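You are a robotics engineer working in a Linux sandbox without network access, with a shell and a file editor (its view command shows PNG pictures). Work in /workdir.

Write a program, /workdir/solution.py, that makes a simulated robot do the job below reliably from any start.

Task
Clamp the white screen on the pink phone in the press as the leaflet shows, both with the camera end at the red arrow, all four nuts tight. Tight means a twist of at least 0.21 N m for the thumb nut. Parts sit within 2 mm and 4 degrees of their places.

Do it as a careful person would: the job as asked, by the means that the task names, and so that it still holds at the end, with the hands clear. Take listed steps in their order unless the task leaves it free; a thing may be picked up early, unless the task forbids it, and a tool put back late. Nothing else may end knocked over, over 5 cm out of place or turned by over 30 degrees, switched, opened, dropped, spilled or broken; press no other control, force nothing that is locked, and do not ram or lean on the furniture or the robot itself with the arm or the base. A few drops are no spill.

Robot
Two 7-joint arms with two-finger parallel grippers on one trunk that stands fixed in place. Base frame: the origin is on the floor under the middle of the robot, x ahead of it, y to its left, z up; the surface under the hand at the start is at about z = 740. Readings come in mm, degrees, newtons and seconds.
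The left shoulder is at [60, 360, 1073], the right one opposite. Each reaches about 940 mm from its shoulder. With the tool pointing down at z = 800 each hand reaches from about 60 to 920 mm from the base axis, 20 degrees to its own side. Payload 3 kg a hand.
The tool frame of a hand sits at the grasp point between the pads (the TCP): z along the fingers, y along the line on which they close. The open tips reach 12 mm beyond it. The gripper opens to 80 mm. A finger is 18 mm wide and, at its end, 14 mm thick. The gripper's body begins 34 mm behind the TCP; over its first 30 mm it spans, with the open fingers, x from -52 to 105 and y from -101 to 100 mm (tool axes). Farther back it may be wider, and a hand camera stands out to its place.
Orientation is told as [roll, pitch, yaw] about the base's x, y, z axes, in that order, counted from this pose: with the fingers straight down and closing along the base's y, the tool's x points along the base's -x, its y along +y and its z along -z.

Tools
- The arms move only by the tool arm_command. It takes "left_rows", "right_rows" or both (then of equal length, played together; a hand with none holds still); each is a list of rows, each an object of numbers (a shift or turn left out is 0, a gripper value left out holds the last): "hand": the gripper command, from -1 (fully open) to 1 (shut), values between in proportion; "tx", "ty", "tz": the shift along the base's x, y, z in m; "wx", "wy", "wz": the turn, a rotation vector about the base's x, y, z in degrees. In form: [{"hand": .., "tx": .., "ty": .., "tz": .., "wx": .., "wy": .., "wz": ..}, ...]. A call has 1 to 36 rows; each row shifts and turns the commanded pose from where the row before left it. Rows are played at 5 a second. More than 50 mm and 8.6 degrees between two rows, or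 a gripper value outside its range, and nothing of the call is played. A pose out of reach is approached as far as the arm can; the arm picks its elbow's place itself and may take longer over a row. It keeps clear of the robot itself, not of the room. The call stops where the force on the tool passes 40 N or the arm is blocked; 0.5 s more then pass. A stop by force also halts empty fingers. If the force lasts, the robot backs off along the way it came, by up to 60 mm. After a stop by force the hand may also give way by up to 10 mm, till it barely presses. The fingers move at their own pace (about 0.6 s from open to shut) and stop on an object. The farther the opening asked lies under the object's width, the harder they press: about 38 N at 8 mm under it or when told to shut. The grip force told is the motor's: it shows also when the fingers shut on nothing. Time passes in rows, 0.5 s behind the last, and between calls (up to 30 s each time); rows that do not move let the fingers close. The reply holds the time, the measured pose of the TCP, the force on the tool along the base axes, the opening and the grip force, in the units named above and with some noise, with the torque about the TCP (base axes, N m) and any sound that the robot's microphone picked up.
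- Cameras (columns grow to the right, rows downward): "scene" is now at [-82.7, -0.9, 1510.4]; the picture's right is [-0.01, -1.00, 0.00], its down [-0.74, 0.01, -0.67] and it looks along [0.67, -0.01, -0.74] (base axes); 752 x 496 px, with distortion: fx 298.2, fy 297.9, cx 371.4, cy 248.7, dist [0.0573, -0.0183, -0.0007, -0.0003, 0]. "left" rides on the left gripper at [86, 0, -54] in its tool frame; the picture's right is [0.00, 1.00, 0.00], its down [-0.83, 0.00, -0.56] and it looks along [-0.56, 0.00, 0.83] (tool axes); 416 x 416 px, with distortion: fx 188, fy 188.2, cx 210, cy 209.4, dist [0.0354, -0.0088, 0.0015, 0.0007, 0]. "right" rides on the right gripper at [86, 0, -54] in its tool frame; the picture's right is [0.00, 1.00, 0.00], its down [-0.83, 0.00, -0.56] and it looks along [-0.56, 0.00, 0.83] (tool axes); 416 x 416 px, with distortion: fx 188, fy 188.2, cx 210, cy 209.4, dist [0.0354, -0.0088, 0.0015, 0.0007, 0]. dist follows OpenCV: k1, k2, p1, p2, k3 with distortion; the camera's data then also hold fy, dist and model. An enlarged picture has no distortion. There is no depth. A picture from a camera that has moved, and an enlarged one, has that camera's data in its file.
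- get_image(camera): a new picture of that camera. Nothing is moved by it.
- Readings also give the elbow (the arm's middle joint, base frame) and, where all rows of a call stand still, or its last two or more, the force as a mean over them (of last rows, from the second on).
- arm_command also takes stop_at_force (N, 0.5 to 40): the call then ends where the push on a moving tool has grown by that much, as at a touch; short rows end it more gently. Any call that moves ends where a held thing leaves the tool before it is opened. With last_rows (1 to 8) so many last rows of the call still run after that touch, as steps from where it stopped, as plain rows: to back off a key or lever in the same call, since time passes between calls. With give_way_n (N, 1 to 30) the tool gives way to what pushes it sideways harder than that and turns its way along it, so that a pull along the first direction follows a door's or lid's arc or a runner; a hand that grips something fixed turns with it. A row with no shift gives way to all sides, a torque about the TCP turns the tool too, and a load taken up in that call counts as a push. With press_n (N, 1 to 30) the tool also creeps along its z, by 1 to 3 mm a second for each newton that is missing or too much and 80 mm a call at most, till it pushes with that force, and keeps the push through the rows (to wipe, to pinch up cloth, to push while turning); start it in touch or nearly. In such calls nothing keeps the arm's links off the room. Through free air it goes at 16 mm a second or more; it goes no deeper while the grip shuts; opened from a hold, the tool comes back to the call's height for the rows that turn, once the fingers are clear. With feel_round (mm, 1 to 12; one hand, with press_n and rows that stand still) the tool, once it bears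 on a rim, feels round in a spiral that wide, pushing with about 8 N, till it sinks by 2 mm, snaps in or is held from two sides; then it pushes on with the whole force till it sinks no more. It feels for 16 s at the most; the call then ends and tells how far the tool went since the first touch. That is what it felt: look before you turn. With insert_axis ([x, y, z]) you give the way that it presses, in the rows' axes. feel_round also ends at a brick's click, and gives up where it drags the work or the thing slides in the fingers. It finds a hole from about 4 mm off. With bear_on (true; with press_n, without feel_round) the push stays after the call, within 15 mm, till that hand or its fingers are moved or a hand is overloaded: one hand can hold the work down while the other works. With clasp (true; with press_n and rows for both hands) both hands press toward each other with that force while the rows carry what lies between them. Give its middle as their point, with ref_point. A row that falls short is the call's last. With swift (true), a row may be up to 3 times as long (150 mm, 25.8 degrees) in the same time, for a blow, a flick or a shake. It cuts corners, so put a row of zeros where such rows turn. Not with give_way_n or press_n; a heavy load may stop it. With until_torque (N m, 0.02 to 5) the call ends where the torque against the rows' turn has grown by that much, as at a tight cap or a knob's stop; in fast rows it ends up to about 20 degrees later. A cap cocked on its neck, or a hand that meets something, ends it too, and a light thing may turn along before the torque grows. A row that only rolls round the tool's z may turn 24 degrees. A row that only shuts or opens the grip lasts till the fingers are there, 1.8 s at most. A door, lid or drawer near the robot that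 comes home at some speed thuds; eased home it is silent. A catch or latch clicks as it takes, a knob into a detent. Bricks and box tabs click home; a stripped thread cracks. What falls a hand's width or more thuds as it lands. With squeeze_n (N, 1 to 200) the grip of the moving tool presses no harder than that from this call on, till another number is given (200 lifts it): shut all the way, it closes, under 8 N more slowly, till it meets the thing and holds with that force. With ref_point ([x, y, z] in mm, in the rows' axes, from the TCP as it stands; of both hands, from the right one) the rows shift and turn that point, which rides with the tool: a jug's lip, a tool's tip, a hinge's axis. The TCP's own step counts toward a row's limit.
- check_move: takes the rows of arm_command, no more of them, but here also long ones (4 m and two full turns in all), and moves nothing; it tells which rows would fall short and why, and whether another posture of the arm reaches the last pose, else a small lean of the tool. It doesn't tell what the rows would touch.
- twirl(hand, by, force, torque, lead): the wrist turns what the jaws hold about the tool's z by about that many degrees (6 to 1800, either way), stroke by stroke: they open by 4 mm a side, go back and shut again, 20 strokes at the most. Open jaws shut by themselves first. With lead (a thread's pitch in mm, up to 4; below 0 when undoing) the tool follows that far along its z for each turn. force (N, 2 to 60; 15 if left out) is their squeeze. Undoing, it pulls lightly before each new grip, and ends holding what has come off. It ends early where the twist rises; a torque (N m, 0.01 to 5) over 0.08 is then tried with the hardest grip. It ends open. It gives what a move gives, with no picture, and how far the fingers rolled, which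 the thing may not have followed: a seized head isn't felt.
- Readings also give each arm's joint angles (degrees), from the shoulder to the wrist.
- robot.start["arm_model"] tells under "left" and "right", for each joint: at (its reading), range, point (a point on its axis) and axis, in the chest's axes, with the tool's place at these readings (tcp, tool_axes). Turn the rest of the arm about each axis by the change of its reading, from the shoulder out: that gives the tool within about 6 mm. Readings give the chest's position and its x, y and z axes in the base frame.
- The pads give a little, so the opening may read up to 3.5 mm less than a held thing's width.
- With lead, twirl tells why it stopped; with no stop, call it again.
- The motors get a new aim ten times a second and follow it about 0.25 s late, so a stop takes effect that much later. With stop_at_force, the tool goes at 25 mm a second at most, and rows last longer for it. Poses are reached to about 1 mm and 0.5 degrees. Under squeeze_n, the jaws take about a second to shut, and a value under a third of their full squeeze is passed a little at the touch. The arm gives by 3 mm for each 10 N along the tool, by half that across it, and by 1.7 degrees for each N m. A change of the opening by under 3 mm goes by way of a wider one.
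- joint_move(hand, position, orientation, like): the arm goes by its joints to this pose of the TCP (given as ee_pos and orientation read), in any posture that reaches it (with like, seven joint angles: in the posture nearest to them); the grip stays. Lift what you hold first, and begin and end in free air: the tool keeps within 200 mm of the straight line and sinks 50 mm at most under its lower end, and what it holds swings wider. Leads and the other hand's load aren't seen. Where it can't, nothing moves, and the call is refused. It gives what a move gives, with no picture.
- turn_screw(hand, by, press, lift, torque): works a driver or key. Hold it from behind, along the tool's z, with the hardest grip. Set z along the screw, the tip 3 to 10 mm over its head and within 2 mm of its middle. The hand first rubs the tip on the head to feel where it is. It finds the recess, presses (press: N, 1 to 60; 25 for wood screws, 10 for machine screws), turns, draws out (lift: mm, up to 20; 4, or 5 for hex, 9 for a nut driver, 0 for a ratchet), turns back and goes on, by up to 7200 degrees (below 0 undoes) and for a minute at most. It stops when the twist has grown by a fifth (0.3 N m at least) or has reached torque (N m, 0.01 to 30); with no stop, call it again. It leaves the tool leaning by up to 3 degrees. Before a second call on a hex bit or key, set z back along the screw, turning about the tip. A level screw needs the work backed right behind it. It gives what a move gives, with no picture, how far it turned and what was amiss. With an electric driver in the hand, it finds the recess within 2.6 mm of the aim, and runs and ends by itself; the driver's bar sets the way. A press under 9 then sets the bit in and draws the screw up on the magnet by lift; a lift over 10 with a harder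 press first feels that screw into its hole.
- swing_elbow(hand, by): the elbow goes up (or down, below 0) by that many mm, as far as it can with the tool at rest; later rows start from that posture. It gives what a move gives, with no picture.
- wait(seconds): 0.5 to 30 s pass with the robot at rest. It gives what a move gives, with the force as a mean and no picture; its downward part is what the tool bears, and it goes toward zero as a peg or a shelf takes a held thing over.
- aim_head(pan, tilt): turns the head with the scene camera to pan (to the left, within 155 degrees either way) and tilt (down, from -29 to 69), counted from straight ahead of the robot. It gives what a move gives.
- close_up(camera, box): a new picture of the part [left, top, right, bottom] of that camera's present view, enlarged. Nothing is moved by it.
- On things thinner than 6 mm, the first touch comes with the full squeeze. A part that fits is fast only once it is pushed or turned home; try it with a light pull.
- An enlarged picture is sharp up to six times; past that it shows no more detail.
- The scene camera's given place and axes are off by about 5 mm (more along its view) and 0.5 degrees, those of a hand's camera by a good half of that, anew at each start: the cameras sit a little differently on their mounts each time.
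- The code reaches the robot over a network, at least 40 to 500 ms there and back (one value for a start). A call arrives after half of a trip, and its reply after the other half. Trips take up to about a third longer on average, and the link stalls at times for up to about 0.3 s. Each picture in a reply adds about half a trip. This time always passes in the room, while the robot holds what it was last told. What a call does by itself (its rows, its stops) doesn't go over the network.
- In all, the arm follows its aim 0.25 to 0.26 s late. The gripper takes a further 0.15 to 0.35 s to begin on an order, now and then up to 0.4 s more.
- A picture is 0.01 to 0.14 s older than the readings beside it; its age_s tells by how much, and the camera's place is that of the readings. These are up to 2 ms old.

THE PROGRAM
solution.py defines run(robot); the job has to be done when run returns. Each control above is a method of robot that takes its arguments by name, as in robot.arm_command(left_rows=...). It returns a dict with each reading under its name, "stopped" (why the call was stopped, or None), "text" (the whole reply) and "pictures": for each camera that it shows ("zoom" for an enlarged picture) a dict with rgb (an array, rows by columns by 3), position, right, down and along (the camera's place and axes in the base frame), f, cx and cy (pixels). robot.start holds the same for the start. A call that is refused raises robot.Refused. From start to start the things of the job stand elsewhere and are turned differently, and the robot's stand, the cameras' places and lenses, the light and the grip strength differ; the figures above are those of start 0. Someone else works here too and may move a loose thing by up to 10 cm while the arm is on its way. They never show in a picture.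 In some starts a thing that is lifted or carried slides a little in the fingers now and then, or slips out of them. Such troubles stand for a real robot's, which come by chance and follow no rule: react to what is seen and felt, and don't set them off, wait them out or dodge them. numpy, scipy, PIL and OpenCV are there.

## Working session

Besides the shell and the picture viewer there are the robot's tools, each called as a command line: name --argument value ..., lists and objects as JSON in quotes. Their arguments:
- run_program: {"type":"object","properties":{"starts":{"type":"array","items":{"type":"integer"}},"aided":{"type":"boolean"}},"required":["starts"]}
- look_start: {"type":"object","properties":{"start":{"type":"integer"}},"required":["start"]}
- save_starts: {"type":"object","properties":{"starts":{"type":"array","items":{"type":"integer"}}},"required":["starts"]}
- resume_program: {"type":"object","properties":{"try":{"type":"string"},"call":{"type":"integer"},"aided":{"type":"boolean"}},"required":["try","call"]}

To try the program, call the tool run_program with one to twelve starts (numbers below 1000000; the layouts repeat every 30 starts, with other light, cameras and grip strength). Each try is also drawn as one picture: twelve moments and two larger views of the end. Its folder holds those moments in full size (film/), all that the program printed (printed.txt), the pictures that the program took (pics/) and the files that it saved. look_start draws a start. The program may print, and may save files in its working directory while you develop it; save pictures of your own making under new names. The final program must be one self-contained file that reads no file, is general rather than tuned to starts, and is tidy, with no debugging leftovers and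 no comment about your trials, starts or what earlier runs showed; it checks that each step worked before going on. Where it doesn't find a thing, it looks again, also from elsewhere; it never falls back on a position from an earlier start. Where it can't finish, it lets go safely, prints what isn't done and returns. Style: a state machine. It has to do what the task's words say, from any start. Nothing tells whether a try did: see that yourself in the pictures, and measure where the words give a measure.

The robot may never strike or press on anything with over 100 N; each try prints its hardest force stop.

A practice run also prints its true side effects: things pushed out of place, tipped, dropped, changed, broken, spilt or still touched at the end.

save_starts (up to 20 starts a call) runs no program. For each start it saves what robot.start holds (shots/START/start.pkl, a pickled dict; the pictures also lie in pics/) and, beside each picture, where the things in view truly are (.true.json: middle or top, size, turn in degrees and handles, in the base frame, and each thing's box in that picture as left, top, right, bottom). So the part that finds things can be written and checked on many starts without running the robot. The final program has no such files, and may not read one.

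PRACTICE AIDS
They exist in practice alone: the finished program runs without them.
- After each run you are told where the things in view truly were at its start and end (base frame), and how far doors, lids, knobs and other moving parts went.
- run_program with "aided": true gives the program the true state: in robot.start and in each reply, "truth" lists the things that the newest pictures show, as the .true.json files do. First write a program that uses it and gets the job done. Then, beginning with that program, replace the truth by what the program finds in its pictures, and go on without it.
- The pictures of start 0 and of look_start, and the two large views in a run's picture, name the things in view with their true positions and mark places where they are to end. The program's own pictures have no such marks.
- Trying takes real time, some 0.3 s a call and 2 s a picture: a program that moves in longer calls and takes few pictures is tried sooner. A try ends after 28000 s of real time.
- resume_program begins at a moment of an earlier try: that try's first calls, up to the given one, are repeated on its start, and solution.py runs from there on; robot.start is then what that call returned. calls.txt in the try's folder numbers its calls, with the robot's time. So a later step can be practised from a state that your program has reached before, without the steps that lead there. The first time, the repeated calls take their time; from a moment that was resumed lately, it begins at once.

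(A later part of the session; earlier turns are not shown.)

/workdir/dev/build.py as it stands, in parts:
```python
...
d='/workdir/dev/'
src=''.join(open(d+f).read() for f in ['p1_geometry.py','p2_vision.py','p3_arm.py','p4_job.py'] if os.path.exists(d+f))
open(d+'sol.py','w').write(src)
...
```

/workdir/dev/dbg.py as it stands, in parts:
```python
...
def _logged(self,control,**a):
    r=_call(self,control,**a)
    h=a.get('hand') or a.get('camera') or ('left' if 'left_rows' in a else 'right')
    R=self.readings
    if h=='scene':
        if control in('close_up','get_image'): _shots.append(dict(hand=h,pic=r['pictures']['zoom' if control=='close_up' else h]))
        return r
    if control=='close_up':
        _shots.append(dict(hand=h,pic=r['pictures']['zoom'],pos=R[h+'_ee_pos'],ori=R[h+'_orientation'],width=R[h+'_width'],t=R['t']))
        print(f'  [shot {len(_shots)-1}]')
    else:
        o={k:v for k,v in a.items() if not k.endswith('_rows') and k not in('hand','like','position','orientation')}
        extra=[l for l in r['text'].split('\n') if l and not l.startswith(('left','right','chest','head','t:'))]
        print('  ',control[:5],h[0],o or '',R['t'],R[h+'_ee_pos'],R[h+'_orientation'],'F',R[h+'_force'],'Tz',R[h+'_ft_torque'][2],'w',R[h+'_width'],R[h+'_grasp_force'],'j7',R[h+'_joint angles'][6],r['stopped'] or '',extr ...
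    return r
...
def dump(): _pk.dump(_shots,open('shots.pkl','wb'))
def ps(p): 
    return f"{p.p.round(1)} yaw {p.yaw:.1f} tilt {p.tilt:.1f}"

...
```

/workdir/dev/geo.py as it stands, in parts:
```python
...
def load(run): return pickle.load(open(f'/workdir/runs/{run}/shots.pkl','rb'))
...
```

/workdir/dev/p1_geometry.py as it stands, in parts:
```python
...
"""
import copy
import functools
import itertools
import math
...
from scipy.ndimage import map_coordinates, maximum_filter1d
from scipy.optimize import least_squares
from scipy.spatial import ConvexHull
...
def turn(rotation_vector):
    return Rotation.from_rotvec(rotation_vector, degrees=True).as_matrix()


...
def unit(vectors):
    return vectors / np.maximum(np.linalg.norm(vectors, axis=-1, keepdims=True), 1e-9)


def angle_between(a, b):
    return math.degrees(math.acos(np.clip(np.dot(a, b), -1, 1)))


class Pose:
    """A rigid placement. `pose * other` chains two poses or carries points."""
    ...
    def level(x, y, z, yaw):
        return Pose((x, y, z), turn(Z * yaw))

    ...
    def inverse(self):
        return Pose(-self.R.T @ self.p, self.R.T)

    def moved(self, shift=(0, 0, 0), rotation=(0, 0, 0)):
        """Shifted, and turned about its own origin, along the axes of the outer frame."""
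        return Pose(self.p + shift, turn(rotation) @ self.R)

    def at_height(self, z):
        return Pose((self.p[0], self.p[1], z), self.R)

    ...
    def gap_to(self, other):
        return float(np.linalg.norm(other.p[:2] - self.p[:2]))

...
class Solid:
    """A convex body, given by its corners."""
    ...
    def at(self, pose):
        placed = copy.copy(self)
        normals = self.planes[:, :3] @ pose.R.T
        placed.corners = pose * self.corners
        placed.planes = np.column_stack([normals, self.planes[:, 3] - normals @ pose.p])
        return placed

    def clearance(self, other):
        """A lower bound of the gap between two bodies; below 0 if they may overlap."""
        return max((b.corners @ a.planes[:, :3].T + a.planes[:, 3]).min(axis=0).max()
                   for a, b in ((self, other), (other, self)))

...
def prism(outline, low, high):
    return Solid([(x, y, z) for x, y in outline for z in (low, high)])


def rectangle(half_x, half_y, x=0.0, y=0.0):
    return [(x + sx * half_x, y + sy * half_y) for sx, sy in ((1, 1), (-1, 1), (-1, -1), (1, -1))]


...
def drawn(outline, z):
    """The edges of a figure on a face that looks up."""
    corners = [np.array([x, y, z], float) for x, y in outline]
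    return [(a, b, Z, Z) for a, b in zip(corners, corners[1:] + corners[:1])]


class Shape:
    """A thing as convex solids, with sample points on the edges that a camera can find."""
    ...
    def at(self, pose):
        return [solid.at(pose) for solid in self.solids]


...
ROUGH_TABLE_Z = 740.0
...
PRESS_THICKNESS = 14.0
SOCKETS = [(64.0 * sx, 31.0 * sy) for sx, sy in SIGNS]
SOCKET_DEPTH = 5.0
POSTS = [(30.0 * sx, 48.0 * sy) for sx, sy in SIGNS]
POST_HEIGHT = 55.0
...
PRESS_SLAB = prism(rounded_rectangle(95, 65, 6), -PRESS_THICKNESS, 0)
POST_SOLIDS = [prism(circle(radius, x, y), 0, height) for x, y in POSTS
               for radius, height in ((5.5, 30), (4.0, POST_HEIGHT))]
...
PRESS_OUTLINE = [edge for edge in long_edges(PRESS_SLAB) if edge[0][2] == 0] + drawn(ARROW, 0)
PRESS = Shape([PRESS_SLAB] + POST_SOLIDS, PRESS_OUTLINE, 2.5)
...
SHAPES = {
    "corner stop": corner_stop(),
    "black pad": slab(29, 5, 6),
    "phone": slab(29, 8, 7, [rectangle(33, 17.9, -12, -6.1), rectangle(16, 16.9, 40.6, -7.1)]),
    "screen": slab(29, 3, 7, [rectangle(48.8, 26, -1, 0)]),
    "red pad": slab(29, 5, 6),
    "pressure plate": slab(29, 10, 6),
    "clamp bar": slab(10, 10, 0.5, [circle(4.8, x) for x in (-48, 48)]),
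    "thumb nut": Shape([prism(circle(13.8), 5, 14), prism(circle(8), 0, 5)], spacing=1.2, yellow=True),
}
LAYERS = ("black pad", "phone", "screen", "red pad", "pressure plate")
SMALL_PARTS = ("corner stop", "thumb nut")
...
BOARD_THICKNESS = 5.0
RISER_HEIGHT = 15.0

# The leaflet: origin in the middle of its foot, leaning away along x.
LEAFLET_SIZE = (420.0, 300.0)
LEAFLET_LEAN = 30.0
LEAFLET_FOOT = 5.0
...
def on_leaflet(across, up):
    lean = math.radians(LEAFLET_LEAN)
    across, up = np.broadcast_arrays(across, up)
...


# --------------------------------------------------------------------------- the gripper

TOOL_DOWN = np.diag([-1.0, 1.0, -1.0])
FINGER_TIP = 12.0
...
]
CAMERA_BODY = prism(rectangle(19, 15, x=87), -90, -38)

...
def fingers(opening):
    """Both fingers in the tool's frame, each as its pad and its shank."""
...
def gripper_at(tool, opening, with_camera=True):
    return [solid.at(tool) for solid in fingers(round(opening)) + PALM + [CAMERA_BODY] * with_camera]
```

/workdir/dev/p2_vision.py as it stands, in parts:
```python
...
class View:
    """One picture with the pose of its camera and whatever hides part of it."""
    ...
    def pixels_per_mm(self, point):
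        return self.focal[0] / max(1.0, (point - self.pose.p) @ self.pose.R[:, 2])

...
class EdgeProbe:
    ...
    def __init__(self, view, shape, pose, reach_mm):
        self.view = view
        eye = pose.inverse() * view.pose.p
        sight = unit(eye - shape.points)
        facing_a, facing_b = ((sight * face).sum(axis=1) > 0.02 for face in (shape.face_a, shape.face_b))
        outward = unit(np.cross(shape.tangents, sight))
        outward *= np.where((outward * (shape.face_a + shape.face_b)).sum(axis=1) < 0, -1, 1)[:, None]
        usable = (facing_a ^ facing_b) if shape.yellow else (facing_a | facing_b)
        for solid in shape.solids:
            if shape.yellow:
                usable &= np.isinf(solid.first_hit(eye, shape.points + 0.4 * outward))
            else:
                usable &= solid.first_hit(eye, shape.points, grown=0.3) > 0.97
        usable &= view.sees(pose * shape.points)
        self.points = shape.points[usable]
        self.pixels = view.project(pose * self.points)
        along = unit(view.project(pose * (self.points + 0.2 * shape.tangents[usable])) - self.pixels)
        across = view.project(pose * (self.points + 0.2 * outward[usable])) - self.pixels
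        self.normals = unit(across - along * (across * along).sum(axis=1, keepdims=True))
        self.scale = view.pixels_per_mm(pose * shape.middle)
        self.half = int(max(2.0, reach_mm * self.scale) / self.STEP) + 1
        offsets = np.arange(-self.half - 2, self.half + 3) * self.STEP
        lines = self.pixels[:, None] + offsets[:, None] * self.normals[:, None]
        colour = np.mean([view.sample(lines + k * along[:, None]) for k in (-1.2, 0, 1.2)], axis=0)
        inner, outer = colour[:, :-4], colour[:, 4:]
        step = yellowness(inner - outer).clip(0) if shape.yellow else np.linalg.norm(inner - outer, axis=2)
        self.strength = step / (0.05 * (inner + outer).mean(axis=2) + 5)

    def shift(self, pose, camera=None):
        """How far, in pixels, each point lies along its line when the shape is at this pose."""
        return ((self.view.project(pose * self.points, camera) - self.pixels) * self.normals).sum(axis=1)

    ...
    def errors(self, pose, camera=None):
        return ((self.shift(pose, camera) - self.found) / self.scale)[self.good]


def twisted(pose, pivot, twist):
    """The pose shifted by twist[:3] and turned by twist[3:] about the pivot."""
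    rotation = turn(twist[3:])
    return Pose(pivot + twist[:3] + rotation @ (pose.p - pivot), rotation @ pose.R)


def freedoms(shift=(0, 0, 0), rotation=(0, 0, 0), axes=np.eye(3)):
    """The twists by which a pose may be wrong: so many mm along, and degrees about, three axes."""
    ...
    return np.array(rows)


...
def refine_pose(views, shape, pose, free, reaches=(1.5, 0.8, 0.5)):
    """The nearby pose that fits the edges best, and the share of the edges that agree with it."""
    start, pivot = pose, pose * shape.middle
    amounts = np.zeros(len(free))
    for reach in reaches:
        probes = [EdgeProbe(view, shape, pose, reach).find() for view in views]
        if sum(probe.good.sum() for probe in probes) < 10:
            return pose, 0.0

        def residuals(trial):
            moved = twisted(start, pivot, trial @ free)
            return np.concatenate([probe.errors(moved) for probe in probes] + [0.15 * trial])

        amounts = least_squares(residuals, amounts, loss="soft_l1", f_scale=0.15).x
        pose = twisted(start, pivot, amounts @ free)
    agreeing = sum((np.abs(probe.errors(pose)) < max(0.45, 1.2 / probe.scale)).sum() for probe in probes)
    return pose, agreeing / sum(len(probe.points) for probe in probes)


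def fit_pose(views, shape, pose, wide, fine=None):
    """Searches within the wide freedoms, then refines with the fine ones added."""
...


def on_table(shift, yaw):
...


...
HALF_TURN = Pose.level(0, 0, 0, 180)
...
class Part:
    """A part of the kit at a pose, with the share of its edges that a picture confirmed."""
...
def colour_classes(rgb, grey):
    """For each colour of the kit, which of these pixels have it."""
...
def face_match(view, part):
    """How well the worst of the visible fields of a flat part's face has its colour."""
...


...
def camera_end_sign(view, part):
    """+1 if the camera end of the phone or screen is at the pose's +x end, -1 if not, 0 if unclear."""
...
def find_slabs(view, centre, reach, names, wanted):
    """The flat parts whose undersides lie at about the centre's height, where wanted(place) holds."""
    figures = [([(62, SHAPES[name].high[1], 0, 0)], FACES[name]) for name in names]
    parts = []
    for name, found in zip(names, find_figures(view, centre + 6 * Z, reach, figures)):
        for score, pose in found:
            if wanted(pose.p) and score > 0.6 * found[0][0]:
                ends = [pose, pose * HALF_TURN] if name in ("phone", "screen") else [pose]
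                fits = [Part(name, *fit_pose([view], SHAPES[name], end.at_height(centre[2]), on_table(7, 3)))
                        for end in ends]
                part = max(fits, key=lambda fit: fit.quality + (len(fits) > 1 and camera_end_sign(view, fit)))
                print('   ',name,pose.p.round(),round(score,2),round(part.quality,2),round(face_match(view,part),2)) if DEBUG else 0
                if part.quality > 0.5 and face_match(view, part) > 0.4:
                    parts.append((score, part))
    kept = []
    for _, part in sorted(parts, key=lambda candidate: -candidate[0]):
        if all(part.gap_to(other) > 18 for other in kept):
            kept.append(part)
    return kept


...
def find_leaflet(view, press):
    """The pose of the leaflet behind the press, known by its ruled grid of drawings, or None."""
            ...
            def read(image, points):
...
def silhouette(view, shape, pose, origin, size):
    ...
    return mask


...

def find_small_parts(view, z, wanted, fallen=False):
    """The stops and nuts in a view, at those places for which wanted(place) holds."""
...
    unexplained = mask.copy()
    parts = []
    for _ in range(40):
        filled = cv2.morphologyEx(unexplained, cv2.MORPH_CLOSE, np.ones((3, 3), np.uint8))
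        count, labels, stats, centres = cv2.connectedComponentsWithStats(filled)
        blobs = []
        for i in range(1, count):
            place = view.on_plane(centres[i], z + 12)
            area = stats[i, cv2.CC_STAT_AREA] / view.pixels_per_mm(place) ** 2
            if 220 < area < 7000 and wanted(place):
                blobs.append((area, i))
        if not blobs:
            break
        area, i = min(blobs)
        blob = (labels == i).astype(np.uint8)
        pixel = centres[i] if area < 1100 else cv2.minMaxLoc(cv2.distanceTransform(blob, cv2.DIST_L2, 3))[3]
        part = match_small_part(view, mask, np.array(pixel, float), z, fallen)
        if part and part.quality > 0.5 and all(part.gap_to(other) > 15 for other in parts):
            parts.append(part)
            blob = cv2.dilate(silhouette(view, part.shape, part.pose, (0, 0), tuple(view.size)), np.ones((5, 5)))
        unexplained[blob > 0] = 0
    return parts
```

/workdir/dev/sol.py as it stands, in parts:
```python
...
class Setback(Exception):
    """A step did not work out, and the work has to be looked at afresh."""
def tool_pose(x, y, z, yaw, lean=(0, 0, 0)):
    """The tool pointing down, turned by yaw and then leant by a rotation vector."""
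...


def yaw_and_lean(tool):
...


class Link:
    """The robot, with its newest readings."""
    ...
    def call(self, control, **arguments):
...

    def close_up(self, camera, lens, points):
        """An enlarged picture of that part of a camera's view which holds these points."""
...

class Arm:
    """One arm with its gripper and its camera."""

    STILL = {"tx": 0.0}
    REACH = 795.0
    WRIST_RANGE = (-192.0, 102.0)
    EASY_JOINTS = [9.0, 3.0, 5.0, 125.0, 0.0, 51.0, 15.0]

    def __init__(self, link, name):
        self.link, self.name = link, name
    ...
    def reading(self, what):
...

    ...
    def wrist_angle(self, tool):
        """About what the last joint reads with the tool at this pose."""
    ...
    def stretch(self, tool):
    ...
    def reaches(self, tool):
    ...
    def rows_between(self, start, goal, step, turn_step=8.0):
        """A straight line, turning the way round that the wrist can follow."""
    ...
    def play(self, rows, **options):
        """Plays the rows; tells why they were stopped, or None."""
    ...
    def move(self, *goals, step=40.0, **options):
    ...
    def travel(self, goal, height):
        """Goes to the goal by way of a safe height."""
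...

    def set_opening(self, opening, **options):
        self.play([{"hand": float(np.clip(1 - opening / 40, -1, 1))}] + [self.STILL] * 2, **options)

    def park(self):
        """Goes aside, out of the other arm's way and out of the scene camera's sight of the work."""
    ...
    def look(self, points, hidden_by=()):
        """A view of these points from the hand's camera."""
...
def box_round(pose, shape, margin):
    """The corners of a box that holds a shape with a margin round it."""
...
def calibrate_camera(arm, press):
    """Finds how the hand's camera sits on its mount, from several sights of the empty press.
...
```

```bash
cd /workdir/dev; python3 - <<'E'
s=open('p1_geometry.py').read()
s=s.replace("import copy\n","import copy\nimport enum\n").replace("prism(rectangle(19, 15, x=87), -90, -38)","prism(rectangle(19, 15, x=87), -90, -36)")
s=s.replace('''    lean = math.radians(LEAFLET_LEAN)
    across, up = np.broadcast_arrays(across, up)
    return np.stack([up * math.sin(lean), across, LEAFLET_FOOT + up * math.cos(lean)], axis=-1).reshape(-1, 3)
''','''    lean = math.radians(LEAFLET_LEAN)
    across, up = np.broadcast_arrays(across, up)
    return np.stack([up * math.sin(lean), across, LEAFLET_FOOT + up * math.cos(lean)], axis=-1).reshape(-1, 3)


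LEAFLET_FACE = on_leaflet(np.array([[-0.5], [0.5]]) * LEAFLET_SIZE[0], np.array([0, LEAFLET_SIZE[1]]))
LEAFLET = Solid(np.vstack([LEAFLET_FACE, LEAFLET_FACE * (1, 1, 0)]))
''')
s=s.replace("RISER_HEIGHT = 15.0\n","RISER_HEIGHT = 15.0\nTRAY_HEIGHT = 72.0\n")
open('p1_geometry.py','w').write(s)
s=open('p2_vision.py').read()
s=s.replace('''        self.points = shape.points[usable]
''','''        self.points = shape.points[usable]
        self.lengthwise = np.abs(shape.tangents[usable, 0]) > 0.7
''')
s=s.replace('''        return ((self.shift(pose, camera) - self.found) / self.scale)[self.good]
''','''        return ((self.shift(pose, camera) - self.found) / self.scale)[self.good]

    def agrees(self, pose):
        return self.good & (np.abs(self.shift(pose) - self.found) < max(0.45 * self.scale, 1.2))
''')
s=s.replace('''    agreeing = sum((np.abs(probe.errors(pose)) < max(0.45, 1.2 / probe.scale)).sum() for probe in probes)
    return pose, agreeing / sum(len(probe.points) for probe in probes)
''','''    agreeing = np.concatenate([probe.agrees(pose) for probe in probes])
    lengthwise = np.concatenate([probe.lengthwise for probe in probes])
    shares = [(agreeing[group].sum() + agreeing.mean()) / (group.sum() + 1) for group in (lengthwise, ~lengthwise)]
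    return pose, math.sqrt(shares[0] * shares[1])
''')
s=s.replace('''                if part.quality > 0.5 and face_match(view, part) > 0.4:
                    parts.append((score, part))
    kept = []
    for _, part in sorted(parts, key=lambda candidate: -candidate[0]):
''','''                if part.quality > 0.35 and face_match(view, part) > 0.4:
                    parts.append(Part(name, part.pose, (2 * score + part.quality) / 3))
    kept = []
    for part in sorted(parts, key=lambda part: -part.quality):
''')
s=s.replace('''def find_small_parts(view, z, wanted, fallen=False):
    """The stops and nuts in a view, at those places for which wanted(place) holds."""
    mask = colour_classes(view.rgb, view.grey)["yellow"].astype(np.uint8)
    unexplained = mask.copy()
    parts = []
''','''def find_small_parts(view, z, wanted, known=(), fallen=False):
    """The stops and nuts in a view, other than the known ones, where wanted(place) holds."""
    def cover(part):
        margin = 2 * round(1 + 2 * view.pixels_per_mm(part.middle)) + 1
        return cv2.dilate(silhouette(view, part.shape, part.pose, (0, 0), tuple(view.size)), np.ones((margin, margin)))

    mask = colour_classes(view.rgb, view.grey)["yellow"].astype(np.uint8)
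    unexplained = mask.copy()
    for part in known:
        unexplained[cover(part) > 0] = 0
    parts = []
''')
s=s.replace('''        if part and part.quality > 0.5 and all(part.gap_to(other) > 15 for other in parts):
            parts.append(part)
            blob = cv2.dilate(silhouette(view, part.shape, part.pose, (0, 0), tuple(view.size)), np.ones((5, 5)))
''','''        if part and part.quality > 0.45 and all(part.gap_to(other) > 15 for other in [*parts, *known]):
            parts.append(part)
            blob = cover(part)
''')
open('p2_vision.py','w').write(s)

s=open('p3_arm.py').read()
s=s.replace('''    def set_opening(self, opening, **options):
        self.play([{"hand": float(np.clip(1 - opening / 40, -1, 1))}] + [self.STILL] * 2, **options)
''','''    def lower(self, goal, guarded=20.0):
        """Goes down to the goal, feeling for a touch on the last stretch; tells why it stopped short."""
        if self.pose.p[2] > goal.p[2] + guarded + 5:
            stopped = self.move(goal.moved(Z * guarded))
            if stopped:
                return stopped
        return self.move(goal, step=5.0, stop_at_force=7)

    def rise(self, height, gently=12.0):
        """Goes straight up, slowly at first."""
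        start = self.pose
        if start.p[2] < height - 1:
            clear = start.at_height(min(height, start.p[2] + gently))
            stopped = self.play(self.rows_between(start, clear, 6.0)
                                + self.rows_between(clear, start.at_height(height), 30.0))
            if stopped:
                raise Setback(f"the {self.name} hand was stopped on its way up ({stopped})")

    def set_opening(self, opening):
        self.play([{"hand": float(np.clip(1 - opening / 40, -1, 1))}] + [self.STILL] * 2)

    def feel_into(self, force, reach):
        """Presses on, feeling round for the way in."""
        self.play([self.STILL] * 10, press_n=force, feel_round=reach)

    def twirl(self, by, lead, torque):
        self.parked = False
        return self.link.call("twirl", hand=self.name, by=by, lead=lead, torque=torque)
''')
open('p3_arm.py','w').write(s)
E
cat > p4_job.py <<'E'
# --------------------------------------------------------------------------- the bench

@dataclass(eq=False)
class Seat:
    """Where a part belongs, in the frame of the press, and the height of the rim it goes in by."""
    name: str
    pose: Pose
    rim: float


def leaflet_steps():
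    """The seats of each step of the leaflet, in order."""
    steps = [[Seat("corner stop", Pose.level(x, y, -SOCKET_DEPTH, 90 * i), 0.0) for i, (x, y) in enumerate(SOCKETS)]]
    z = 0.0
    for name in LAYERS:
        steps.append([Seat(name, Pose((0, 0, z)), SHAPES["corner stop"].high[2] - SOCKET_DEPTH)])
        z += SHAPES[name].high[2]
    steps.append([Seat("clamp bar", Pose.level(x, 0, z, 90), POST_HEIGHT) for x, y in POSTS if y > 0])
    z += SHAPES["clamp bar"].high[2]
    steps.append([Seat("thumb nut", Pose((x, y, z)), POST_HEIGHT) for x, y in POSTS])
    return steps


def likenesses(name):
    """The turns after which a part fits its seat just the same."""
    step = {"corner stop": 360, "phone": 360, "screen": 360, "thumb nut": 30}.get(name, 180)
    return [Pose.level(0, 0, 0, yaw) for yaw in range(0, 360, step)]


class Bench:
    """What is known of the things on the table."""

    def __init__(self):
        self.steps = leaflet_steps()
        self.press = None
        self.leaflet = None
        self.loose = []
        self.homes = []
        self.filled = {}

    @property
    def table_z(self):
        return self.press.p[2] - PRESS_THICKNESS

    @property
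    def safe_z(self):
        """A height of the TCP at which whatever it holds passes over everything."""
        return self.press.p[2] + POST_HEIGHT + 54

    @property
    def support_heights(self):
        return self.table_z + np.array([RISER_HEIGHT, 0, BOARD_THICKNESS])

    def open_seats(self):
        """The empty seats of the first step that is not done."""
        empty = ([seat for seat in step if seat not in self.filled] for step in self.steps)
        return next((seats for seats in empty if seats), [])

    def missing(self, name):
        return sum(seat.name == name and seat not in self.filled for step in self.steps for seat in step)

    def fitted(self):
        return [Part(seat.name, self.press * pose) for seat, pose in self.filled.items()]

    def solids(self, without=None):
        """The posts and the parts."""
        parts = [part for part in self.fitted() + self.loose if part is not without]
        return [post.at(self.press) for post in POST_SOLIDS] + [s for part in parts for s in part.shape.at(part.pose)]

    def tray(self):
        """Room that is left to the tray, beyond the board that holds the bars."""
        homes = [home for home in self.homes if home.name in ("red pad", "pressure plate", "clamp bar")]
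        if not homes:
            return []
        pose = homes[0].pose.at_height(self.table_z)
        outward = -np.sign((pose.inverse() * self.press.p)[0])
        return [prism(rectangle(150, 450, x=outward * 230), 0, TRAY_HEIGHT).at(pose)]

    def walls(self, without=None):
        """What the gripper has to keep well away from."""
        parts = [part for part in self.fitted() if part.name not in LAYERS]
        parts += [part for part in self.loose if part is not without]
        return ([post.at(self.press) for post in POST_SOLIDS] + [LEAFLET.at(self.leaflet)] + self.tray()
                + [solid for part in parts for solid in part.shape.at(part.pose)])

    def floors(self):
        """What the fingertips may all but touch."""
        boards = [prism(rectangle(75, home.shape.high[1] + 22), 0, BOARD_THICKNESS).at(home.pose.at_height(self.table_z))
                  for home in self.homes if home.name not in SMALL_PARTS]
        layers = [solid for part in self.fitted() if part.name in LAYERS for solid in part.shape.at(part.pose)]
        table = prism(rectangle(2000, 2000), self.table_z - 500, self.table_z)
        return [table, PRESS_SLAB.at(self.press)] + boards + layers

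    def may_hold_parts(self, place):
        """Whether a place is on the near side of the leaflet and not far from the press."""
        x, y, _ = self.leaflet.inverse() * place
        behind_leaflet = x > 0 and abs(y) < LEAFLET_SIZE[0] / 2 + 60
        return not behind_leaflet and np.linalg.norm((place - self.press.p)[:2]) < 480

    def rests(self, part):
        """Free places where a part can be put down: those where it or its like lay at first."""
        def kind(name):
            return "small" if name in SMALL_PARTS else SHAPES[name].high[1]

        others = self.solids(without=part) + [PRESS_SLAB.at(self.press)]
        poses = [home.pose for home in self.homes if kind(home.name) == kind(part.name)]
        poses = [pose for pose in poses
                 if all(mine.clearance(other) > 12 for mine in part.shape.at(pose) for other in others)]
        yaws = range(0, 360, 45 if part.name == "corner stop" else 360 if part.name == "thumb nut" else 180)
        return [pose * Pose.level(0, 0, 0, yaw) for pose in poses for yaw in yaws]


# --------------------------------------------------------------------------- planning grips

@dataclass(frozen=True)
class Handle:
    """How a part is gripped: the TCP's height over its underside, its width, and the tool's yaws."""
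    height: float
    width: float
    yaws: tuple
    pitches: tuple = (0, 10, -10)
    rolls: tuple = (0,)


HANDLES = {
    "corner stop": Handle(29.0, 20.0, (0, 90, 180, 270)),
    "thumb nut": Handle(14.5, 26.7, tuple(range(15, 360, 30)), pitches=(0,)),
    "clamp bar": Handle(13.5, 20.0, (0, 180), rolls=(0, 8, -8, 15, -15)),
    **{name: Handle(12.4, 58.0, (0, 180)) for name in LAYERS},
}
FINGER_PLAY = 5.0


def grips(name):
    """The poses of the tool, in a part's frame, at which the fingers can shut on it."""
    handle = HANDLES[name]
    return [tool_pose(0, 0, handle.height + 9 * math.sin(math.radians(abs(pitch))), yaw)
            * Pose(R=turn(Y * pitch) @ turn(X * roll))
            for yaw, pitch, roll in itertools.product(handle.yaws, handle.pitches, handle.rolls)]


def as_held(name, loose):
    """A part's pose in the tool's frame once the pads have squared and centred it."""
    top = SHAPES[name].high[2]
    pivot = loose * (0, 0, max(top / 2, top - 7))
    normal = max((loose.R @ turn(Z * yaw) @ Y for yaw in HANDLES[name].yaws), key=lambda n: n[1])
    rotation = unit(np.cross(normal, Y)) * angle_between(normal, Y)
    return twisted(loose, pivot, np.append(-pivot[1] * Y, rotation))


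@dataclass
class Plan:
    """Which hand takes which part by which grip, for a seat or else to put it down for a better grip."""
    cost: float
    arm: Arm
    part: Part
    grip: Pose
    seat: Seat = None
    rest: Pose = None


class Planner:
    """Weighs the ways of moving one kind of part by reach and by the room round the gripper."""

    LEAST_ROOM = 1.5

    def __init__(self, bench, arms, name):
        self.bench, self.arms, self.name = bench, arms, name
        self.opening = HANDLES[name].width + 2 * FINGER_PLAY
        self.floors = bench.floors()
        self.rooms = {}

    def room(self, tool, part):
        key = (part, *tool.p.round(1), *tool.R.round(2).flat)
        if key not in self.rooms:
            hand = gripper_at(tool, self.opening)
            near = Solid(np.vstack([solid.corners for solid in hand]))

            def gap(solids):
                solids = [solid for solid in solids if near.clearance(solid) < 12]
                return min((mine.clearance(solid) for mine in hand for solid in solids), default=12.0)

            self.rooms[key] = gap(self.bench.walls(without=part)) if gap(self.floors) > -2 else -1.0
        return self.rooms[key]

    def pose_cost(self, arm, tool, part):
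        if not arm.reaches(tool) or self.room(tool, part) < self.LEAST_ROOM:
            return math.inf
        return (max(0.0, 9 - self.room(tool, part)) / 2 + np.linalg.norm(yaw_and_lean(tool)[1]) / 10
                + ((arm.wrist_angle(tool) + 45) / 130) ** 4 + max(0.0, arm.stretch(tool) - 745) / 20)

    def placing(self, arm, held, goals, part):
        """The cheapest of the goals for a part that is held so: its cost and the goal."""
        return min(((self.pose_cost(arm, goal * held.inverse(), part), goal) for goal in goals),
                   key=lambda option: option[0], default=(math.inf, None))

    def seat_goals(self, seat):
        return [self.bench.press * seat.pose * likeness for likeness in likenesses(self.name)]

    def transfer(self, part, start, goals):
        """The cheapest way to take a part from one pose to any of the goals."""
        best = Plan(math.inf, None, part, None)
        for arm, grip in itertools.product(self.arms, grips(self.name)):
            cost = self.pose_cost(arm, start * grip, part) + 0.7 * arm.parked
            if cost < best.cost:
                cost += self.placing(arm, as_held(self.name, grip.inverse()), goals, part)[0]
                if cost < best.cost:
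                    best = Plan(cost, arm, part, grip)
        return best

    def direct(self, parts, seats):
        """The first move of the cheapest way of sharing the parts out to the seats, or None."""
        plans = [[dataclasses.replace(self.transfer(part, part.pose, self.seat_goals(seat)), seat=seat)
                  for seat in seats] for part in parts]
        costs = np.minimum([[plan.cost for plan in row] for row in plans], 100.0)
        best = min((plans[i][j] for i, j in zip(*linear_sum_assignment(costs))), key=lambda plan: plan.cost)
        return best if best.cost < math.inf else None

    def by_way_of_rest(self, parts, seats):
        """A move that puts a part down where another grip or the other hand can take it on, or None."""
        goals = [goal for seat in seats for goal in self.seat_goals(seat)]
        plans = []
        for part in parts:
            for rest in self.bench.rests(part):
                plan = self.transfer(part, part.pose, [rest])
                if plan.cost < math.inf:
                    onward = self.transfer(part, rest, goals).cost
                    plans.append(dataclasses.replace(plan, cost=plan.cost + onward, rest=rest))
        return min((plan for plan in plans if plan.cost < math.inf), key=lambda plan: plan.cost, default=None)


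# --------------------------------------------------------------------------- the job

THREAD_PITCH = 1.25
NUT_LEAD_IN = 6.0
SNUG_TORQUE = 0.08
TIGHT_TORQUE = 0.30


class State(enum.Enum):
    FIND_PRESS = enum.auto()
    CALIBRATE = enum.auto()
    SURVEY = enum.auto()
    SEARCH = enum.auto()
    CHOOSE = enum.auto()
    APPROACH = enum.auto()
    GRASP = enum.auto()
    CARRY = enum.auto()
    INSERT = enum.auto()
    PUT_DOWN = enum.auto()
    RUN_NUT_DOWN = enum.auto()
    CHECK_SEAT = enum.auto()
    TIGHTEN = enum.auto()
    RECOVER = enum.auto()
    FINISH = enum.auto()
    END = enum.auto()


class Job:
    """The state machine: each state is the method of its name, and returns the next state."""

    MOST_SETBACKS = 20
    MOST_STATES = 500

    def __init__(self, robot):
        self.link = Link(robot)
        self.arms = [Arm(self.link, "left"), Arm(self.link, "right")]
        self.scene = SceneCamera(self.link)
        self.bench = Bench()
        self.calibrated = False
        self.plan = None
        self.held = None
        self.goal = None
        self.insertions = 0
        self.tight = set()
        self.setbacks = 0

    def run(self):
        state = State.FIND_PRESS
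        for count in itertools.count():
            if state is State.END:
                return
            try:
                state = getattr(self, state.name.lower())()
            except Setback as setback:
                print(f"Setback in {state.name}: {setback}")
                self.setbacks += 1
                state = State.END if state is State.FINISH else State.RECOVER
            if state is State.CHOOSE and count > self.MOST_STATES:
                state = State.FINISH

    # Looking over the bench

    def find_press(self):
        for arm in self.arms:
            arm.park()
        self.locate_press()
        return State.SURVEY if self.calibrated else State.CALIBRATE

    def locate_press(self):
        bench = self.bench
        z = bench.press.p[2] if bench.press else ROUGH_TABLE_Z + PRESS_THICKNESS
        for view in self.scene.views_of(np.array([620.0, -30.0, z])):
            press = find_press(view, np.array([620.0, -30.0, z]), 380, empty=not bench.filled)
            if press:
                bench.press = press
                return
        raise Setback("the press is not in sight")

    def calibrate(self):
        bench, poses = self.bench, [self.bench.press]
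        for arm in reversed(self.arms):
            self.take_turn(arm)
            poses.append(calibrate_camera(arm, poses[-1]))
        if poses[1].gap_to(poses[2]) > 1.5 or abs(poses[1].p[2] - poses[2].p[2]) > 2:
            raise Setback("the two hands do not see the press at one place")
        self.scene.correct(poses[0], poses[2])
        bench.press = poses[2].at_height((poses[1].p[2] + poses[2].p[2]) / 2)
        self.calibrated = True
        return State.SURVEY

    def survey(self):
        bench = self.bench
        for arm in self.arms:
            arm.park()
        for view in self.scene.views_of(bench.press.p - 30 * X):
            leaflet = find_leaflet(view, bench.press)
            if leaflet:
                break
        else:
            raise Setback("the leaflet is not in sight")
        bench.leaflet = leaflet
        names = [name for name in SHAPES if bench.missing(name)]
        bench.loose = self.find_loose(view, bench.press.p - 60 * X, 440, names, bench.support_heights[:1])
        if not bench.homes:
            bench.homes = [Part(part.name, part.pose) for part in bench.loose]
        return State.CHOOSE

    def find_loose(self, view, centre, reach, names, heights):
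        """As many parts of each name as are still wanted, at the most."""
        bench = self.bench
        fitted = bench.fitted()
        parts = []
        slabs = [name for name in names if name not in SMALL_PARTS]
        for z in heights if slabs else ():
            parts += find_slabs(view, np.append(centre[:2], z), reach, slabs, bench.may_hold_parts)
        if len(slabs) < len(names):
            parts += find_small_parts(view, bench.table_z, bench.may_hold_parts,
                                      [part for part in fitted if part.name in SMALL_PARTS], fallen=bool(bench.homes))
        kept = []
        for part in sorted(parts, key=lambda part: -part.quality):
            alike = [other for other in kept + fitted if other.name == part.name]
            if (part.name in names and sum(other.name == part.name for other in kept) < bench.missing(part.name)
                    and all(part.gap_to(other) > 18 for other in alike)):
                kept.append(part)
        return kept

    def search(self):
        raise Setback("a part is missing")

    def take_turn(self, arm):
        for other in self.arms:
            if other is not arm:
                other.park()

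    def measure_press(self, arm, hidden_by=()):
        """Measures the press afresh from where the hand is; tells whether it was found."""
        bench = self.bench
        sockets = [edge for seat in bench.steps[0] if seat not in bench.filled
                   for edge in drawn(rectangle(10.25, 10.25, *seat.pose.p[:2]), 0)]
        shape = Shape(PRESS.solids, PRESS_OUTLINE + sockets, 2.5)
        view = arm.look(box_round(bench.press, shape, 10), bench.solids() + list(hidden_by))
        pose, quality = fit_pose([view], shape, bench.press, on_table(6, 2))
        trace('press', bench.press.inverse() * pose, quality)
        if quality > 0.55:
            bench.press = pose
        return quality > 0.55

    # Taking a part

    def choose(self):
        bench = self.bench
        seats = bench.open_seats()
        if not seats:
            return State.TIGHTEN
        parts = [part for part in bench.loose if part.name == seats[0].name]
        if not parts:
            return State.SEARCH
        planner = Planner(bench, self.arms, seats[0].name)
        self.plan = planner.direct(parts, seats) or planner.by_way_of_rest(parts, seats)
        if not self.plan:
            raise Setback(f"no hand has room and reach to take the {seats[0].name} to its seat")
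        self.insertions = 0
        return State.APPROACH

    def approach(self):
        """Goes over the part, and measures it from there and from just above it."""
        bench, plan = self.bench, self.plan
        arm, part = plan.arm, plan.part
        self.take_turn(arm)
        arm.set_opening(HANDLES[part.name].width + 2 * FINGER_PLAY)
        arm.travel((part.pose * plan.grip).at_height(bench.safe_z), bench.safe_z)
        others = bench.solids(without=part)
        views = [arm.look(box_round(part.pose, part.shape, 22), others)]
        seen = measure_part(views, part, bench.support_heights, 10)
        trace('high ' + part.name, seen.pose, seen.quality)
        if seen.quality < 0.55:
            raise Setback(f"the {part.name} is not where it was")
        part.pose = seen.pose
        if part.name in ("phone", "screen") and camera_end_sign(views[0], part) < 0:
            part.pose = part.pose * HALF_TURN
            return State.CHOOSE
        tool = part.pose * plan.grip
        if Planner(bench, self.arms, part.name).pose_cost(arm, tool, part) == math.inf:
            return State.CHOOSE
        top = (part.pose * part.shape.corners)[:, 2].max()
        if arm.lower(tool.at_height(top + FINGER_TIP + 12)):
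            raise Setback(f"the hand met something above the {part.name}")
        views.append(arm.look(box_round(part.pose, part.shape, 6), others))
        seen = measure_part(views, part, bench.support_heights, 2)
        trace('low ' + part.name, seen.pose, seen.quality)
        if seen.quality < 0.55:
            raise Setback(f"the {part.name} is no longer where it was")
        part.pose = seen.pose
        return State.GRASP

    def grasp(self):
        bench, plan = self.bench, self.plan
        arm, part = plan.arm, plan.part
        tool = part.pose * plan.grip
        if arm.lower(tool, guarded=60) and arm.pose.p[2] > tool.p[2] + 1.5:
            raise Setback(f"the fingers met something beside the {part.name}")
        arm.set_opening(0)
        self.held = as_held(part.name, arm.pose.inverse() * part.pose)
        self.check_hold()
        bench.loose.remove(part)
        arm.rise(bench.safe_z)
        self.check_hold()
        return State.CARRY if plan.seat else State.PUT_DOWN

    def holds_part(self):
        return self.held is not None and abs(self.plan.arm.opening - HANDLES[self.plan.part.name].width + 1) < 4

    def check_hold(self):
        if not self.holds_part():
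            self.held = None
            raise Setback(f"the {self.plan.part.name} is not in the fingers")

    def measure_held(self):
        """Measures how the part lies between the fingers."""
        arm, part = self.plan.arm, self.plan.part
        self.check_hold()
        view = arm.look(box_round(arm.pose * self.held, part.shape, 8))
        pose, quality = measure_in_hand(view, part.shape, arm.pose, self.held)
        trace('held ' + part.name, self.held.inverse() * pose, quality)
        if quality > 0.5:
            self.held = pose

    # Fitting it

    def carry(self):
        """Brings the part over its seat, and measures both."""
        bench, plan = self.bench, self.plan
        arm, part = plan.arm, plan.part

        def best_goal():
            planner = Planner(bench, self.arms, part.name)
            cost, goal = planner.placing(arm, self.held, planner.seat_goals(plan.seat), part)
            return goal if cost < math.inf else None

        goal = best_goal()
        if goal:
            arm.travel((goal * self.held.inverse()).at_height(bench.safe_z), bench.safe_z)
            self.measure_held()
            if not self.measure_press(arm, part.shape.at(arm.pose * self.held)):
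                raise Setback("the press is not where it was")
            goal = best_goal()
        self.goal = goal
        return State.INSERT if goal else State.PUT_DOWN

    def insert(self):
        bench, arm, seat = self.bench, self.plan.arm, self.plan.seat
        tool = self.goal * self.held.inverse()
        depth = seat.rim - seat.pose.p[2]

        def height():
            return (self.goal.inverse() * arm.pose * self.held).p[2]

        self.insertions += 1
        if not arm.lower(tool.moved(Z * (depth + 6)), guarded=15):
            arm.lower(tool.moved(Z * (depth + 3)))
        trace('above', self.goal.inverse() * arm.pose * self.held)
        self.check_hold()
        if seat.name in SMALL_PARTS:
            arm.feel_into(8 if seat.name == "corner stop" else 5, 4)
        else:
            if arm.move(tool.moved(Z * (depth - 5)), step=1.5, stop_at_force=5) and height() > depth - 4:
                arm.feel_into(8, 3)
            if height() < depth - 2:
                arm.move(tool.moved(-1.5 * Z), step=3, stop_at_force=8)
        trace('seated', self.goal.inverse() * arm.pose * self.held)
        self.check_hold()
        if height() > (depth - NUT_LEAD_IN / 2 if seat.name == "thumb nut" else 2.5):
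            print(f"The {seat.name} did not go in; it is lifted and measured again.")
            arm.rise(bench.safe_z, gently=depth + 3)
            return State.CARRY if self.insertions < 3 else State.PUT_DOWN
        self.plan.part.pose = arm.pose * self.held
        self.let_go()
        return State.RUN_NUT_DOWN if seat.name == "thumb nut" else State.CHECK_SEAT

    def let_go(self):
        self.plan.arm.set_opening(HANDLES[self.plan.part.name].width + 2 * FINGER_PLAY)
        self.held = None

    def put_down(self):
        """Sets the held part down on a free place, for a new grip."""
        bench, plan = self.bench, self.plan
        arm, part = plan.arm, plan.part
        arm.rise(bench.safe_z)
        self.measure_held()
        planner = Planner(bench, self.arms, part.name)
        cost, rest = planner.placing(arm, self.held, [plan.rest] if plan.rest else [], part)
        if cost == math.inf:
            cost, rest = planner.placing(arm, self.held, bench.rests(part), part)
        if cost == math.inf:
            rest = part.pose
        tool = rest * self.held.inverse()
        arm.travel(tool.at_height(bench.safe_z), bench.safe_z)
        self.check_hold()
        if not arm.lower(tool.moved(3 * Z), guarded=40):
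            arm.move(tool.moved(-(RISER_HEIGHT + 3) * Z), step=1.5, stop_at_force=4)
        part.pose = arm.pose * self.held
        self.let_go()
        bench.loose.append(part)
        arm.rise(bench.safe_z)
        return State.CHOOSE

    def check_seat(self):
        bench, arm, seat = self.bench, self.plan.arm, self.plan.seat
        arm.rise(bench.safe_z, gently=seat.rim - seat.pose.p[2] + 5)
        shape = SHAPES[seat.name]
        view = arm.look(box_round(self.goal, shape, 10), [s for s in bench.solids() if not overlaps(s, shape, self.goal)])
        pose, quality = fit_pose([view], shape, self.goal, on_table(3, 4))
        error = self.goal.inverse() * pose
        trace('check ' + seat.name, error, quality)
        if quality < 0.55 or np.linalg.norm(error.p) > 2 or abs(error.yaw) > 4:
            raise Setback(f"the {seat.name} does not sit right")
        bench.filled[seat] = seat.pose
        return State.CHOOSE

    # The nuts

    def nut_tool(self, arm, seat, height):
        """The pose that puts the open fingers round a nut at this height above its seat."""
        place = self.bench.press * seat.pose.p + Z * (height + HANDLES["thumb nut"].height)
        return tool_pose(*place, yaw_and_lean(arm.pose)[0])

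    def measure_nut(self, arm, seat, height):
        """How far a nut that is on its post stands above its seat, or None if it is not there."""
        shape = SHAPES["thumb nut"]
        pose = (self.bench.press * seat.pose).moved(Z * height)
        view = arm.look(box_round(pose, shape, 14))
        pose, quality = fit_pose([view], shape, pose, freedoms((0, 0, 7), (0, 0, 15)), freedoms((0.5, 0.5, 0)))
        error = (self.bench.press * seat.pose).inverse() * pose
        trace('nut', error, quality)
        return error.p[2] if quality > 0.5 and np.linalg.norm(error.p[:2]) < 3 else None

    def run_nut_down(self):
        bench, arm, seat = self.bench, self.plan.arm, self.plan.seat
        height = (self.plan.part.pose.p - self.goal.p)[2]
        for _ in range(8):
            arm.move(self.nut_tool(arm, seat, height), step=2, stop_at_force=7)
            reply = arm.twirl(1800, THREAD_PITCH, SNUG_TORQUE)
            height = self.measure_nut(arm, seat, arm.pose.p[2] - self.goal.p[2] - HANDLES["thumb nut"].height)
            if height is None:
                raise Setback("a nut is not on its post")
            if reply["stopped"] and height < 2:
                bench.filled[seat] = seat.pose
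                arm.rise(bench.safe_z, gently=20)
                return State.CHOOSE
        raise Setback("a nut does not run down its post")

    def tighten(self):
        bench = self.bench
        first, second, third, fourth = bench.steps[-1]
        for seat in (first, third, second, fourth):
            if seat not in self.tight:
                place = bench.press * seat.pose.p
                arm = min(self.arms, key=lambda arm: arm.stretch(tool_pose(*place, 0)) + 100 * arm.parked)
                self.take_turn(arm)
                arm.set_opening(HANDLES["thumb nut"].width + 2 * FINGER_PLAY)
                arm.travel(tool_pose(*place[:2], bench.safe_z, 0), bench.safe_z)
                if not self.measure_press(arm):
                    raise Setback("the press is not where it was")
                if arm.lower(self.nut_tool(arm, seat, 0), guarded=25):
                    raise Setback("the fingers met something beside a nut")
                arm.twirl(720, THREAD_PITCH, TIGHT_TORQUE)
                self.measure_nut(arm, seat, 0)
                arm.rise(bench.safe_z, gently=20)
                self.tight.add(seat)
        return State.FINISH

    # Setbacks and the end

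    def recover(self):
        if self.holds_part() and self.setbacks <= self.MOST_SETBACKS + 3:
            self.plan.seat = None
            return State.PUT_DOWN
        if self.setbacks > self.MOST_SETBACKS:
            return State.FINISH
        self.clear_hands()
        return State.FIND_PRESS

    def clear_hands(self):
        self.held = None
        for arm in self.arms:
            if not arm.parked:
                if arm.reading("grasp_force") > 5:
                    arm.set_opening(arm.opening + 2 * FINGER_PLAY)
                arm.rise(self.bench.safe_z if self.bench.press else 900, gently=30)
                arm.park()

    def finish(self):
        bench = self.bench
        undone = [f"{bench.missing(name)} x {name} not fitted" for name in SHAPES if bench.missing(name)]
        if len(self.tight) < len(POSTS):
            undone.append(f"{len(POSTS) - len(self.tight)} x thumb nut not tight")
        print("Not done: " + ", ".join(undone) if undone else "The screen is clamped and all four nuts are tight.")
        self.clear_hands()
        return State.END


def overlaps(solid, shape, pose):
    return any(solid.clearance(mine) < -1 for mine in shape.at(pose))


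def trace(*a):
    pass


def run(robot):
    Job(robot).run()
E
python3 - <<'E'
s=open('p1_geometry.py').read()
s=s.replace("import copy\n","import copy\nimport dataclasses\n").replace("from scipy.optimize import least_squares","from scipy.optimize import least_squares, linear_sum_assignment")
open('p1_geometry.py','w').write(s)
s=open('p2_vision.py').read()
s=s.rstrip()+'''


def measure_part(views, part, heights, doubt):
    """A part that lies within so many mm of its supposed pose, measured from close by."""
    pose, quality = fit_pose(views, part.shape, part.pose, on_table(doubt, min(3 * doubt, 150 * doubt / part.shape.radius / 3)),
                             freedoms((0, 0, 1)))
    rests = [z for z in heights if abs(z - pose.p[2]) < 1.5 and pose.tilt < 1]
    if rests:
        pose, quality = refine_pose(views, part.shape, pose.at_height(rests[0]), on_table(1, 1))
    return Part(part.name, pose, quality)


def measure_in_hand(view, shape, tool, held):
    """A held part's pose in the tool's frame: it may have slid along the pads or turned between them."""
    pose, quality = fit_pose([view], shape, tool * held, freedoms((4, 0, 2.5), (0, 5, 0), tool.R),
                             freedoms((0, 0.5, 0), (0.5, 0, 0.7), tool.R))
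    return tool.inverse() * pose, quality


'''
open('p2_vision.py','w').write(s)
s=open('p3_arm.py').read()
s=s.replace('''class Arm:
''','''class SceneCamera:
    """The camera in the head."""

    AIMS = (None, (0, 48), (-12, 56), (12, 42))

    def __init__(self, link):
        self.link = link
        self.lens = View(link.robot.start["pictures"]["scene"])
        self.correction = Pose()

    def views_of(self, centre):
        """Views of the table round the centre: with the head as it is, then turned other ways."""
        for aim in self.AIMS:
            if aim:
                self.link.call("aim_head", pan=aim[0], tilt=aim[1])
                self.lens = View(self.link.call("get_image", camera="scene")["pictures"]["scene"])
            corners = centre + np.array([(-290, 340, 0), (-290, -340, 0), (260, 0, 170)])
            view = View(self.link.close_up("scene", self.lens, corners))
            view.pose = view.pose * self.correction
            yield view

    def correct(self, seen, true):
        """Takes out the camera's error, given where it saw a thing and where that truly is."""
        camera = self.lens.pose
        self.correction = camera.inverse() * true * seen.inverse() * camera * self.correction


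class Arm:
''')
open('p3_arm.py','w').write(s)
s=open('dbg.py').read()
s+='''
import time as _time
_t0=_time.time()
def trace(tag,pose=None,q=None):
    print('#',tag,ps(pose) if pose else '', '' if q is None else f'q{q:.2f}')
def _wrap(name):
    f=getattr(Job,name)
    def g(self):
        print(f'== {name} [{_time.time()-_t0:.0f}s real, {_time.process_time():.0f} cpu]')
        r=f(self)
        if name=='choose' and self.plan and r is State.APPROACH:
            p=self.plan; t=p.part.pose*p.grip; print('# plan',p.arm.name,p.part.name,p.part.pose.p.round(),'cost',round(p.cost,2),'wrist',round(p.arm.wrist_angle(t)),'lean',yaw_and_lean(t)[1].round(),'seat',p.seat and p.seat.pose.p,'rest',p.rest and p.rest.p)
        if name=='survey': print('# loose',[(p.name[:6],p.pose.p.round().tolist(),round(p.pose.yaw),round(p.pose.tilt),round(p.quality,2)) for p in self.bench.loose],'leaflet',ps(self.bench.leaflet))
        return r
    setattr(Job,name,g)
for _s in State:
    if _s is not State.END: _wrap(_s.name.lower())
def run(robot):
    job=Job(robot)
    try: job.run()
    finally:
        dump(); print('setbacks',job.setbacks); print('.'*10+'\\n'+(' '*99+'\\n')*25)
'''
open('dbg.py','w').write(s)
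E
python3 build.py dbg.py; cat > t_plan.py <<'E'
import sys,time,json,geo,sol
from sol import *
from t_scene import truth
class R: pass
NAMES={'corner stop':'corner stop','black rubber pad':'black pad','pink phone body':'phone','white phone screen':'screen','red rubber pad':'red pad','pressure plate':'pressure plate','clamp bar':'clamp bar','thumb nut':'thumb nut'}
PRESS_AT={0:(715,-20,879,-42,-10),1:(677,30,853,-4,-11.7),2:(723,-14,873,45,-1.5),3:(673,32,846,11,3.3),4:(623,37,798,98,-7.2),5:(616,-122,764,-192,-2),6:(669,-81,823,-82,-2.8),7:(667,-82,804,-67,-11),8:(712,-64,881,-123,-10),9:(618,-16,740,-3,-.5)}
import pickle
for s in eval(sys.argv[1]):
    r=R(); r.start=pickle.load(open(f'/workdir/shots/{s}/start.pkl','rb')); job=Job(r); b=job.bench
    v=View(geo.load(f'007_start{s}')[1]); x,y,lx,ly,lyaw=PRESS_AT[s]
    b.press=Pose.level(x,y,754,-90); b.leaflet=Pose.level(lx,ly,740,lyaw)
    b.loose=job.find_loose(v,b.press.p-60*X,440,list(SHAPES),b.support_heights[:1]); b.homes=[Part(p.name,p.pose) for p in b.loose]
    t0=time.time(); o=[]
    for a in job.arms: a.parked=True
    while b.open_seats():
        try: st=job.choose()
        except Setback as e: o.append(str(e)); break
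        if st is not State.APPROACH: o.append(st.name); break
        p=job.plan; t=p.part.pose*p.grip
        for a in job.arms: a.parked=a is not p.arm
        o.append(f"{p.part.name.split()[-1][:4]} {p.arm.name[0]}{p.cost:.1f}"+(f" L{np.linalg.norm(yaw_and_lean(t)[1]):.0f}" if np.linalg.norm(yaw_and_lean(t)[1])>1 else '')+(' REST' if p.rest else ''))
        if p.rest: p.part.pose=p.rest
        else: b.loose.remove(p.part); b.filled[p.seat]=p.seat.pose
    print(s,round(time.time()-t0),'|'.join(o))
E
timeout 570 python3 t_plan.py "range(10)"
```

```text
0 14 stop r0.7|stop r0.0|stop l0.7|stop l0.6|pad l2.5|phon l2.0|scre l1.3|pad l1.7|plat r4.3 L10|bar r2.5 L10|bar r4.0 L13|nut r1.8|nut r2.0|nut r3.1|nut r4.2
1 13 stop l0.7|stop l0.0|stop r0.7|stop r0.3|pad r1.9|phon l2.1|scre l0.6|pad l0.4|plat l3.4 L10|bar r3.5 L10|bar r4.5 L18|nut r1.8|nut r2.0|nut r2.3|no hand has room and reach to take the thumb nut to its seat
2 14 stop l0.7|stop r1.2|stop r1.4|stop l4.2 L10|pad l2.7|phon l2.2|scre l1.5|pad r2.8|plat r1.7|bar r1.6|bar r3.2|nut r1.8|nut r1.8|nut r3.4|nut l8.3
3 12 stop r0.7|stop r0.6|stop l0.7|stop l5.1 L10|pad l1.9|phon l1.4|scre l0.6|pad l0.4|plat l2.3|bar r3.2 L10|bar r2.6 L10|nut r1.8|nut r1.8|nut r2.2|nut l2.5
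4 14 stop r1.0|stop r0.6|stop l1.8|stop l2.7|pad l1.9|phon l1.4|scre l0.6|pad l0.4|plat l0.0|bar l2.0 L15|bar r3.1 L10|nut r1.8|nut r1.8|nut r2.0|nut r2.8
5 3 stop l0.7|stop r1.0|stop l3.0|no hand has room and reach to take the corner stop to its seat
6 13 stop r0.7|stop l0.7|stop l0.6|stop l4.0|pad l2.2|phon l1.8|scre l1.0|pad r2.6|plat r1.5|bar r1.5|bar r1.5|nut r1.8|nut r1.8|nut l2.8|nut r5.5
7 14 stop l0.8|stop r0.7|stop r0.0|stop r2.5 L10|pad r1.9|phon r1.4|scre l1.6|pad l2.2|plat r2.0|bar r1.3|bar r2.1 L8|nut r1.8|nut r1.8|nut r1.8|nut r1.8
8 14 stop r0.7|stop r1.0|stop r2.0 L10|stop l2.1|pad r2.6|phon r1.4|scre l3.0|pad r2.5|plat r1.4|bar r1.5|bar r3.0 L15|nut r1.8|nut r1.8|nut r1.9|nut r6.4
9 15 stop r0.7|stop r0.0|stop l0.7|stop l0.1|pad l1.9|phon l1.4|scre l0.6|pad l0.4|plat l1.7|bar r2.4|bar r2.3|nut r1.8|nut r1.8|nut r1.8|nut r1.9
```

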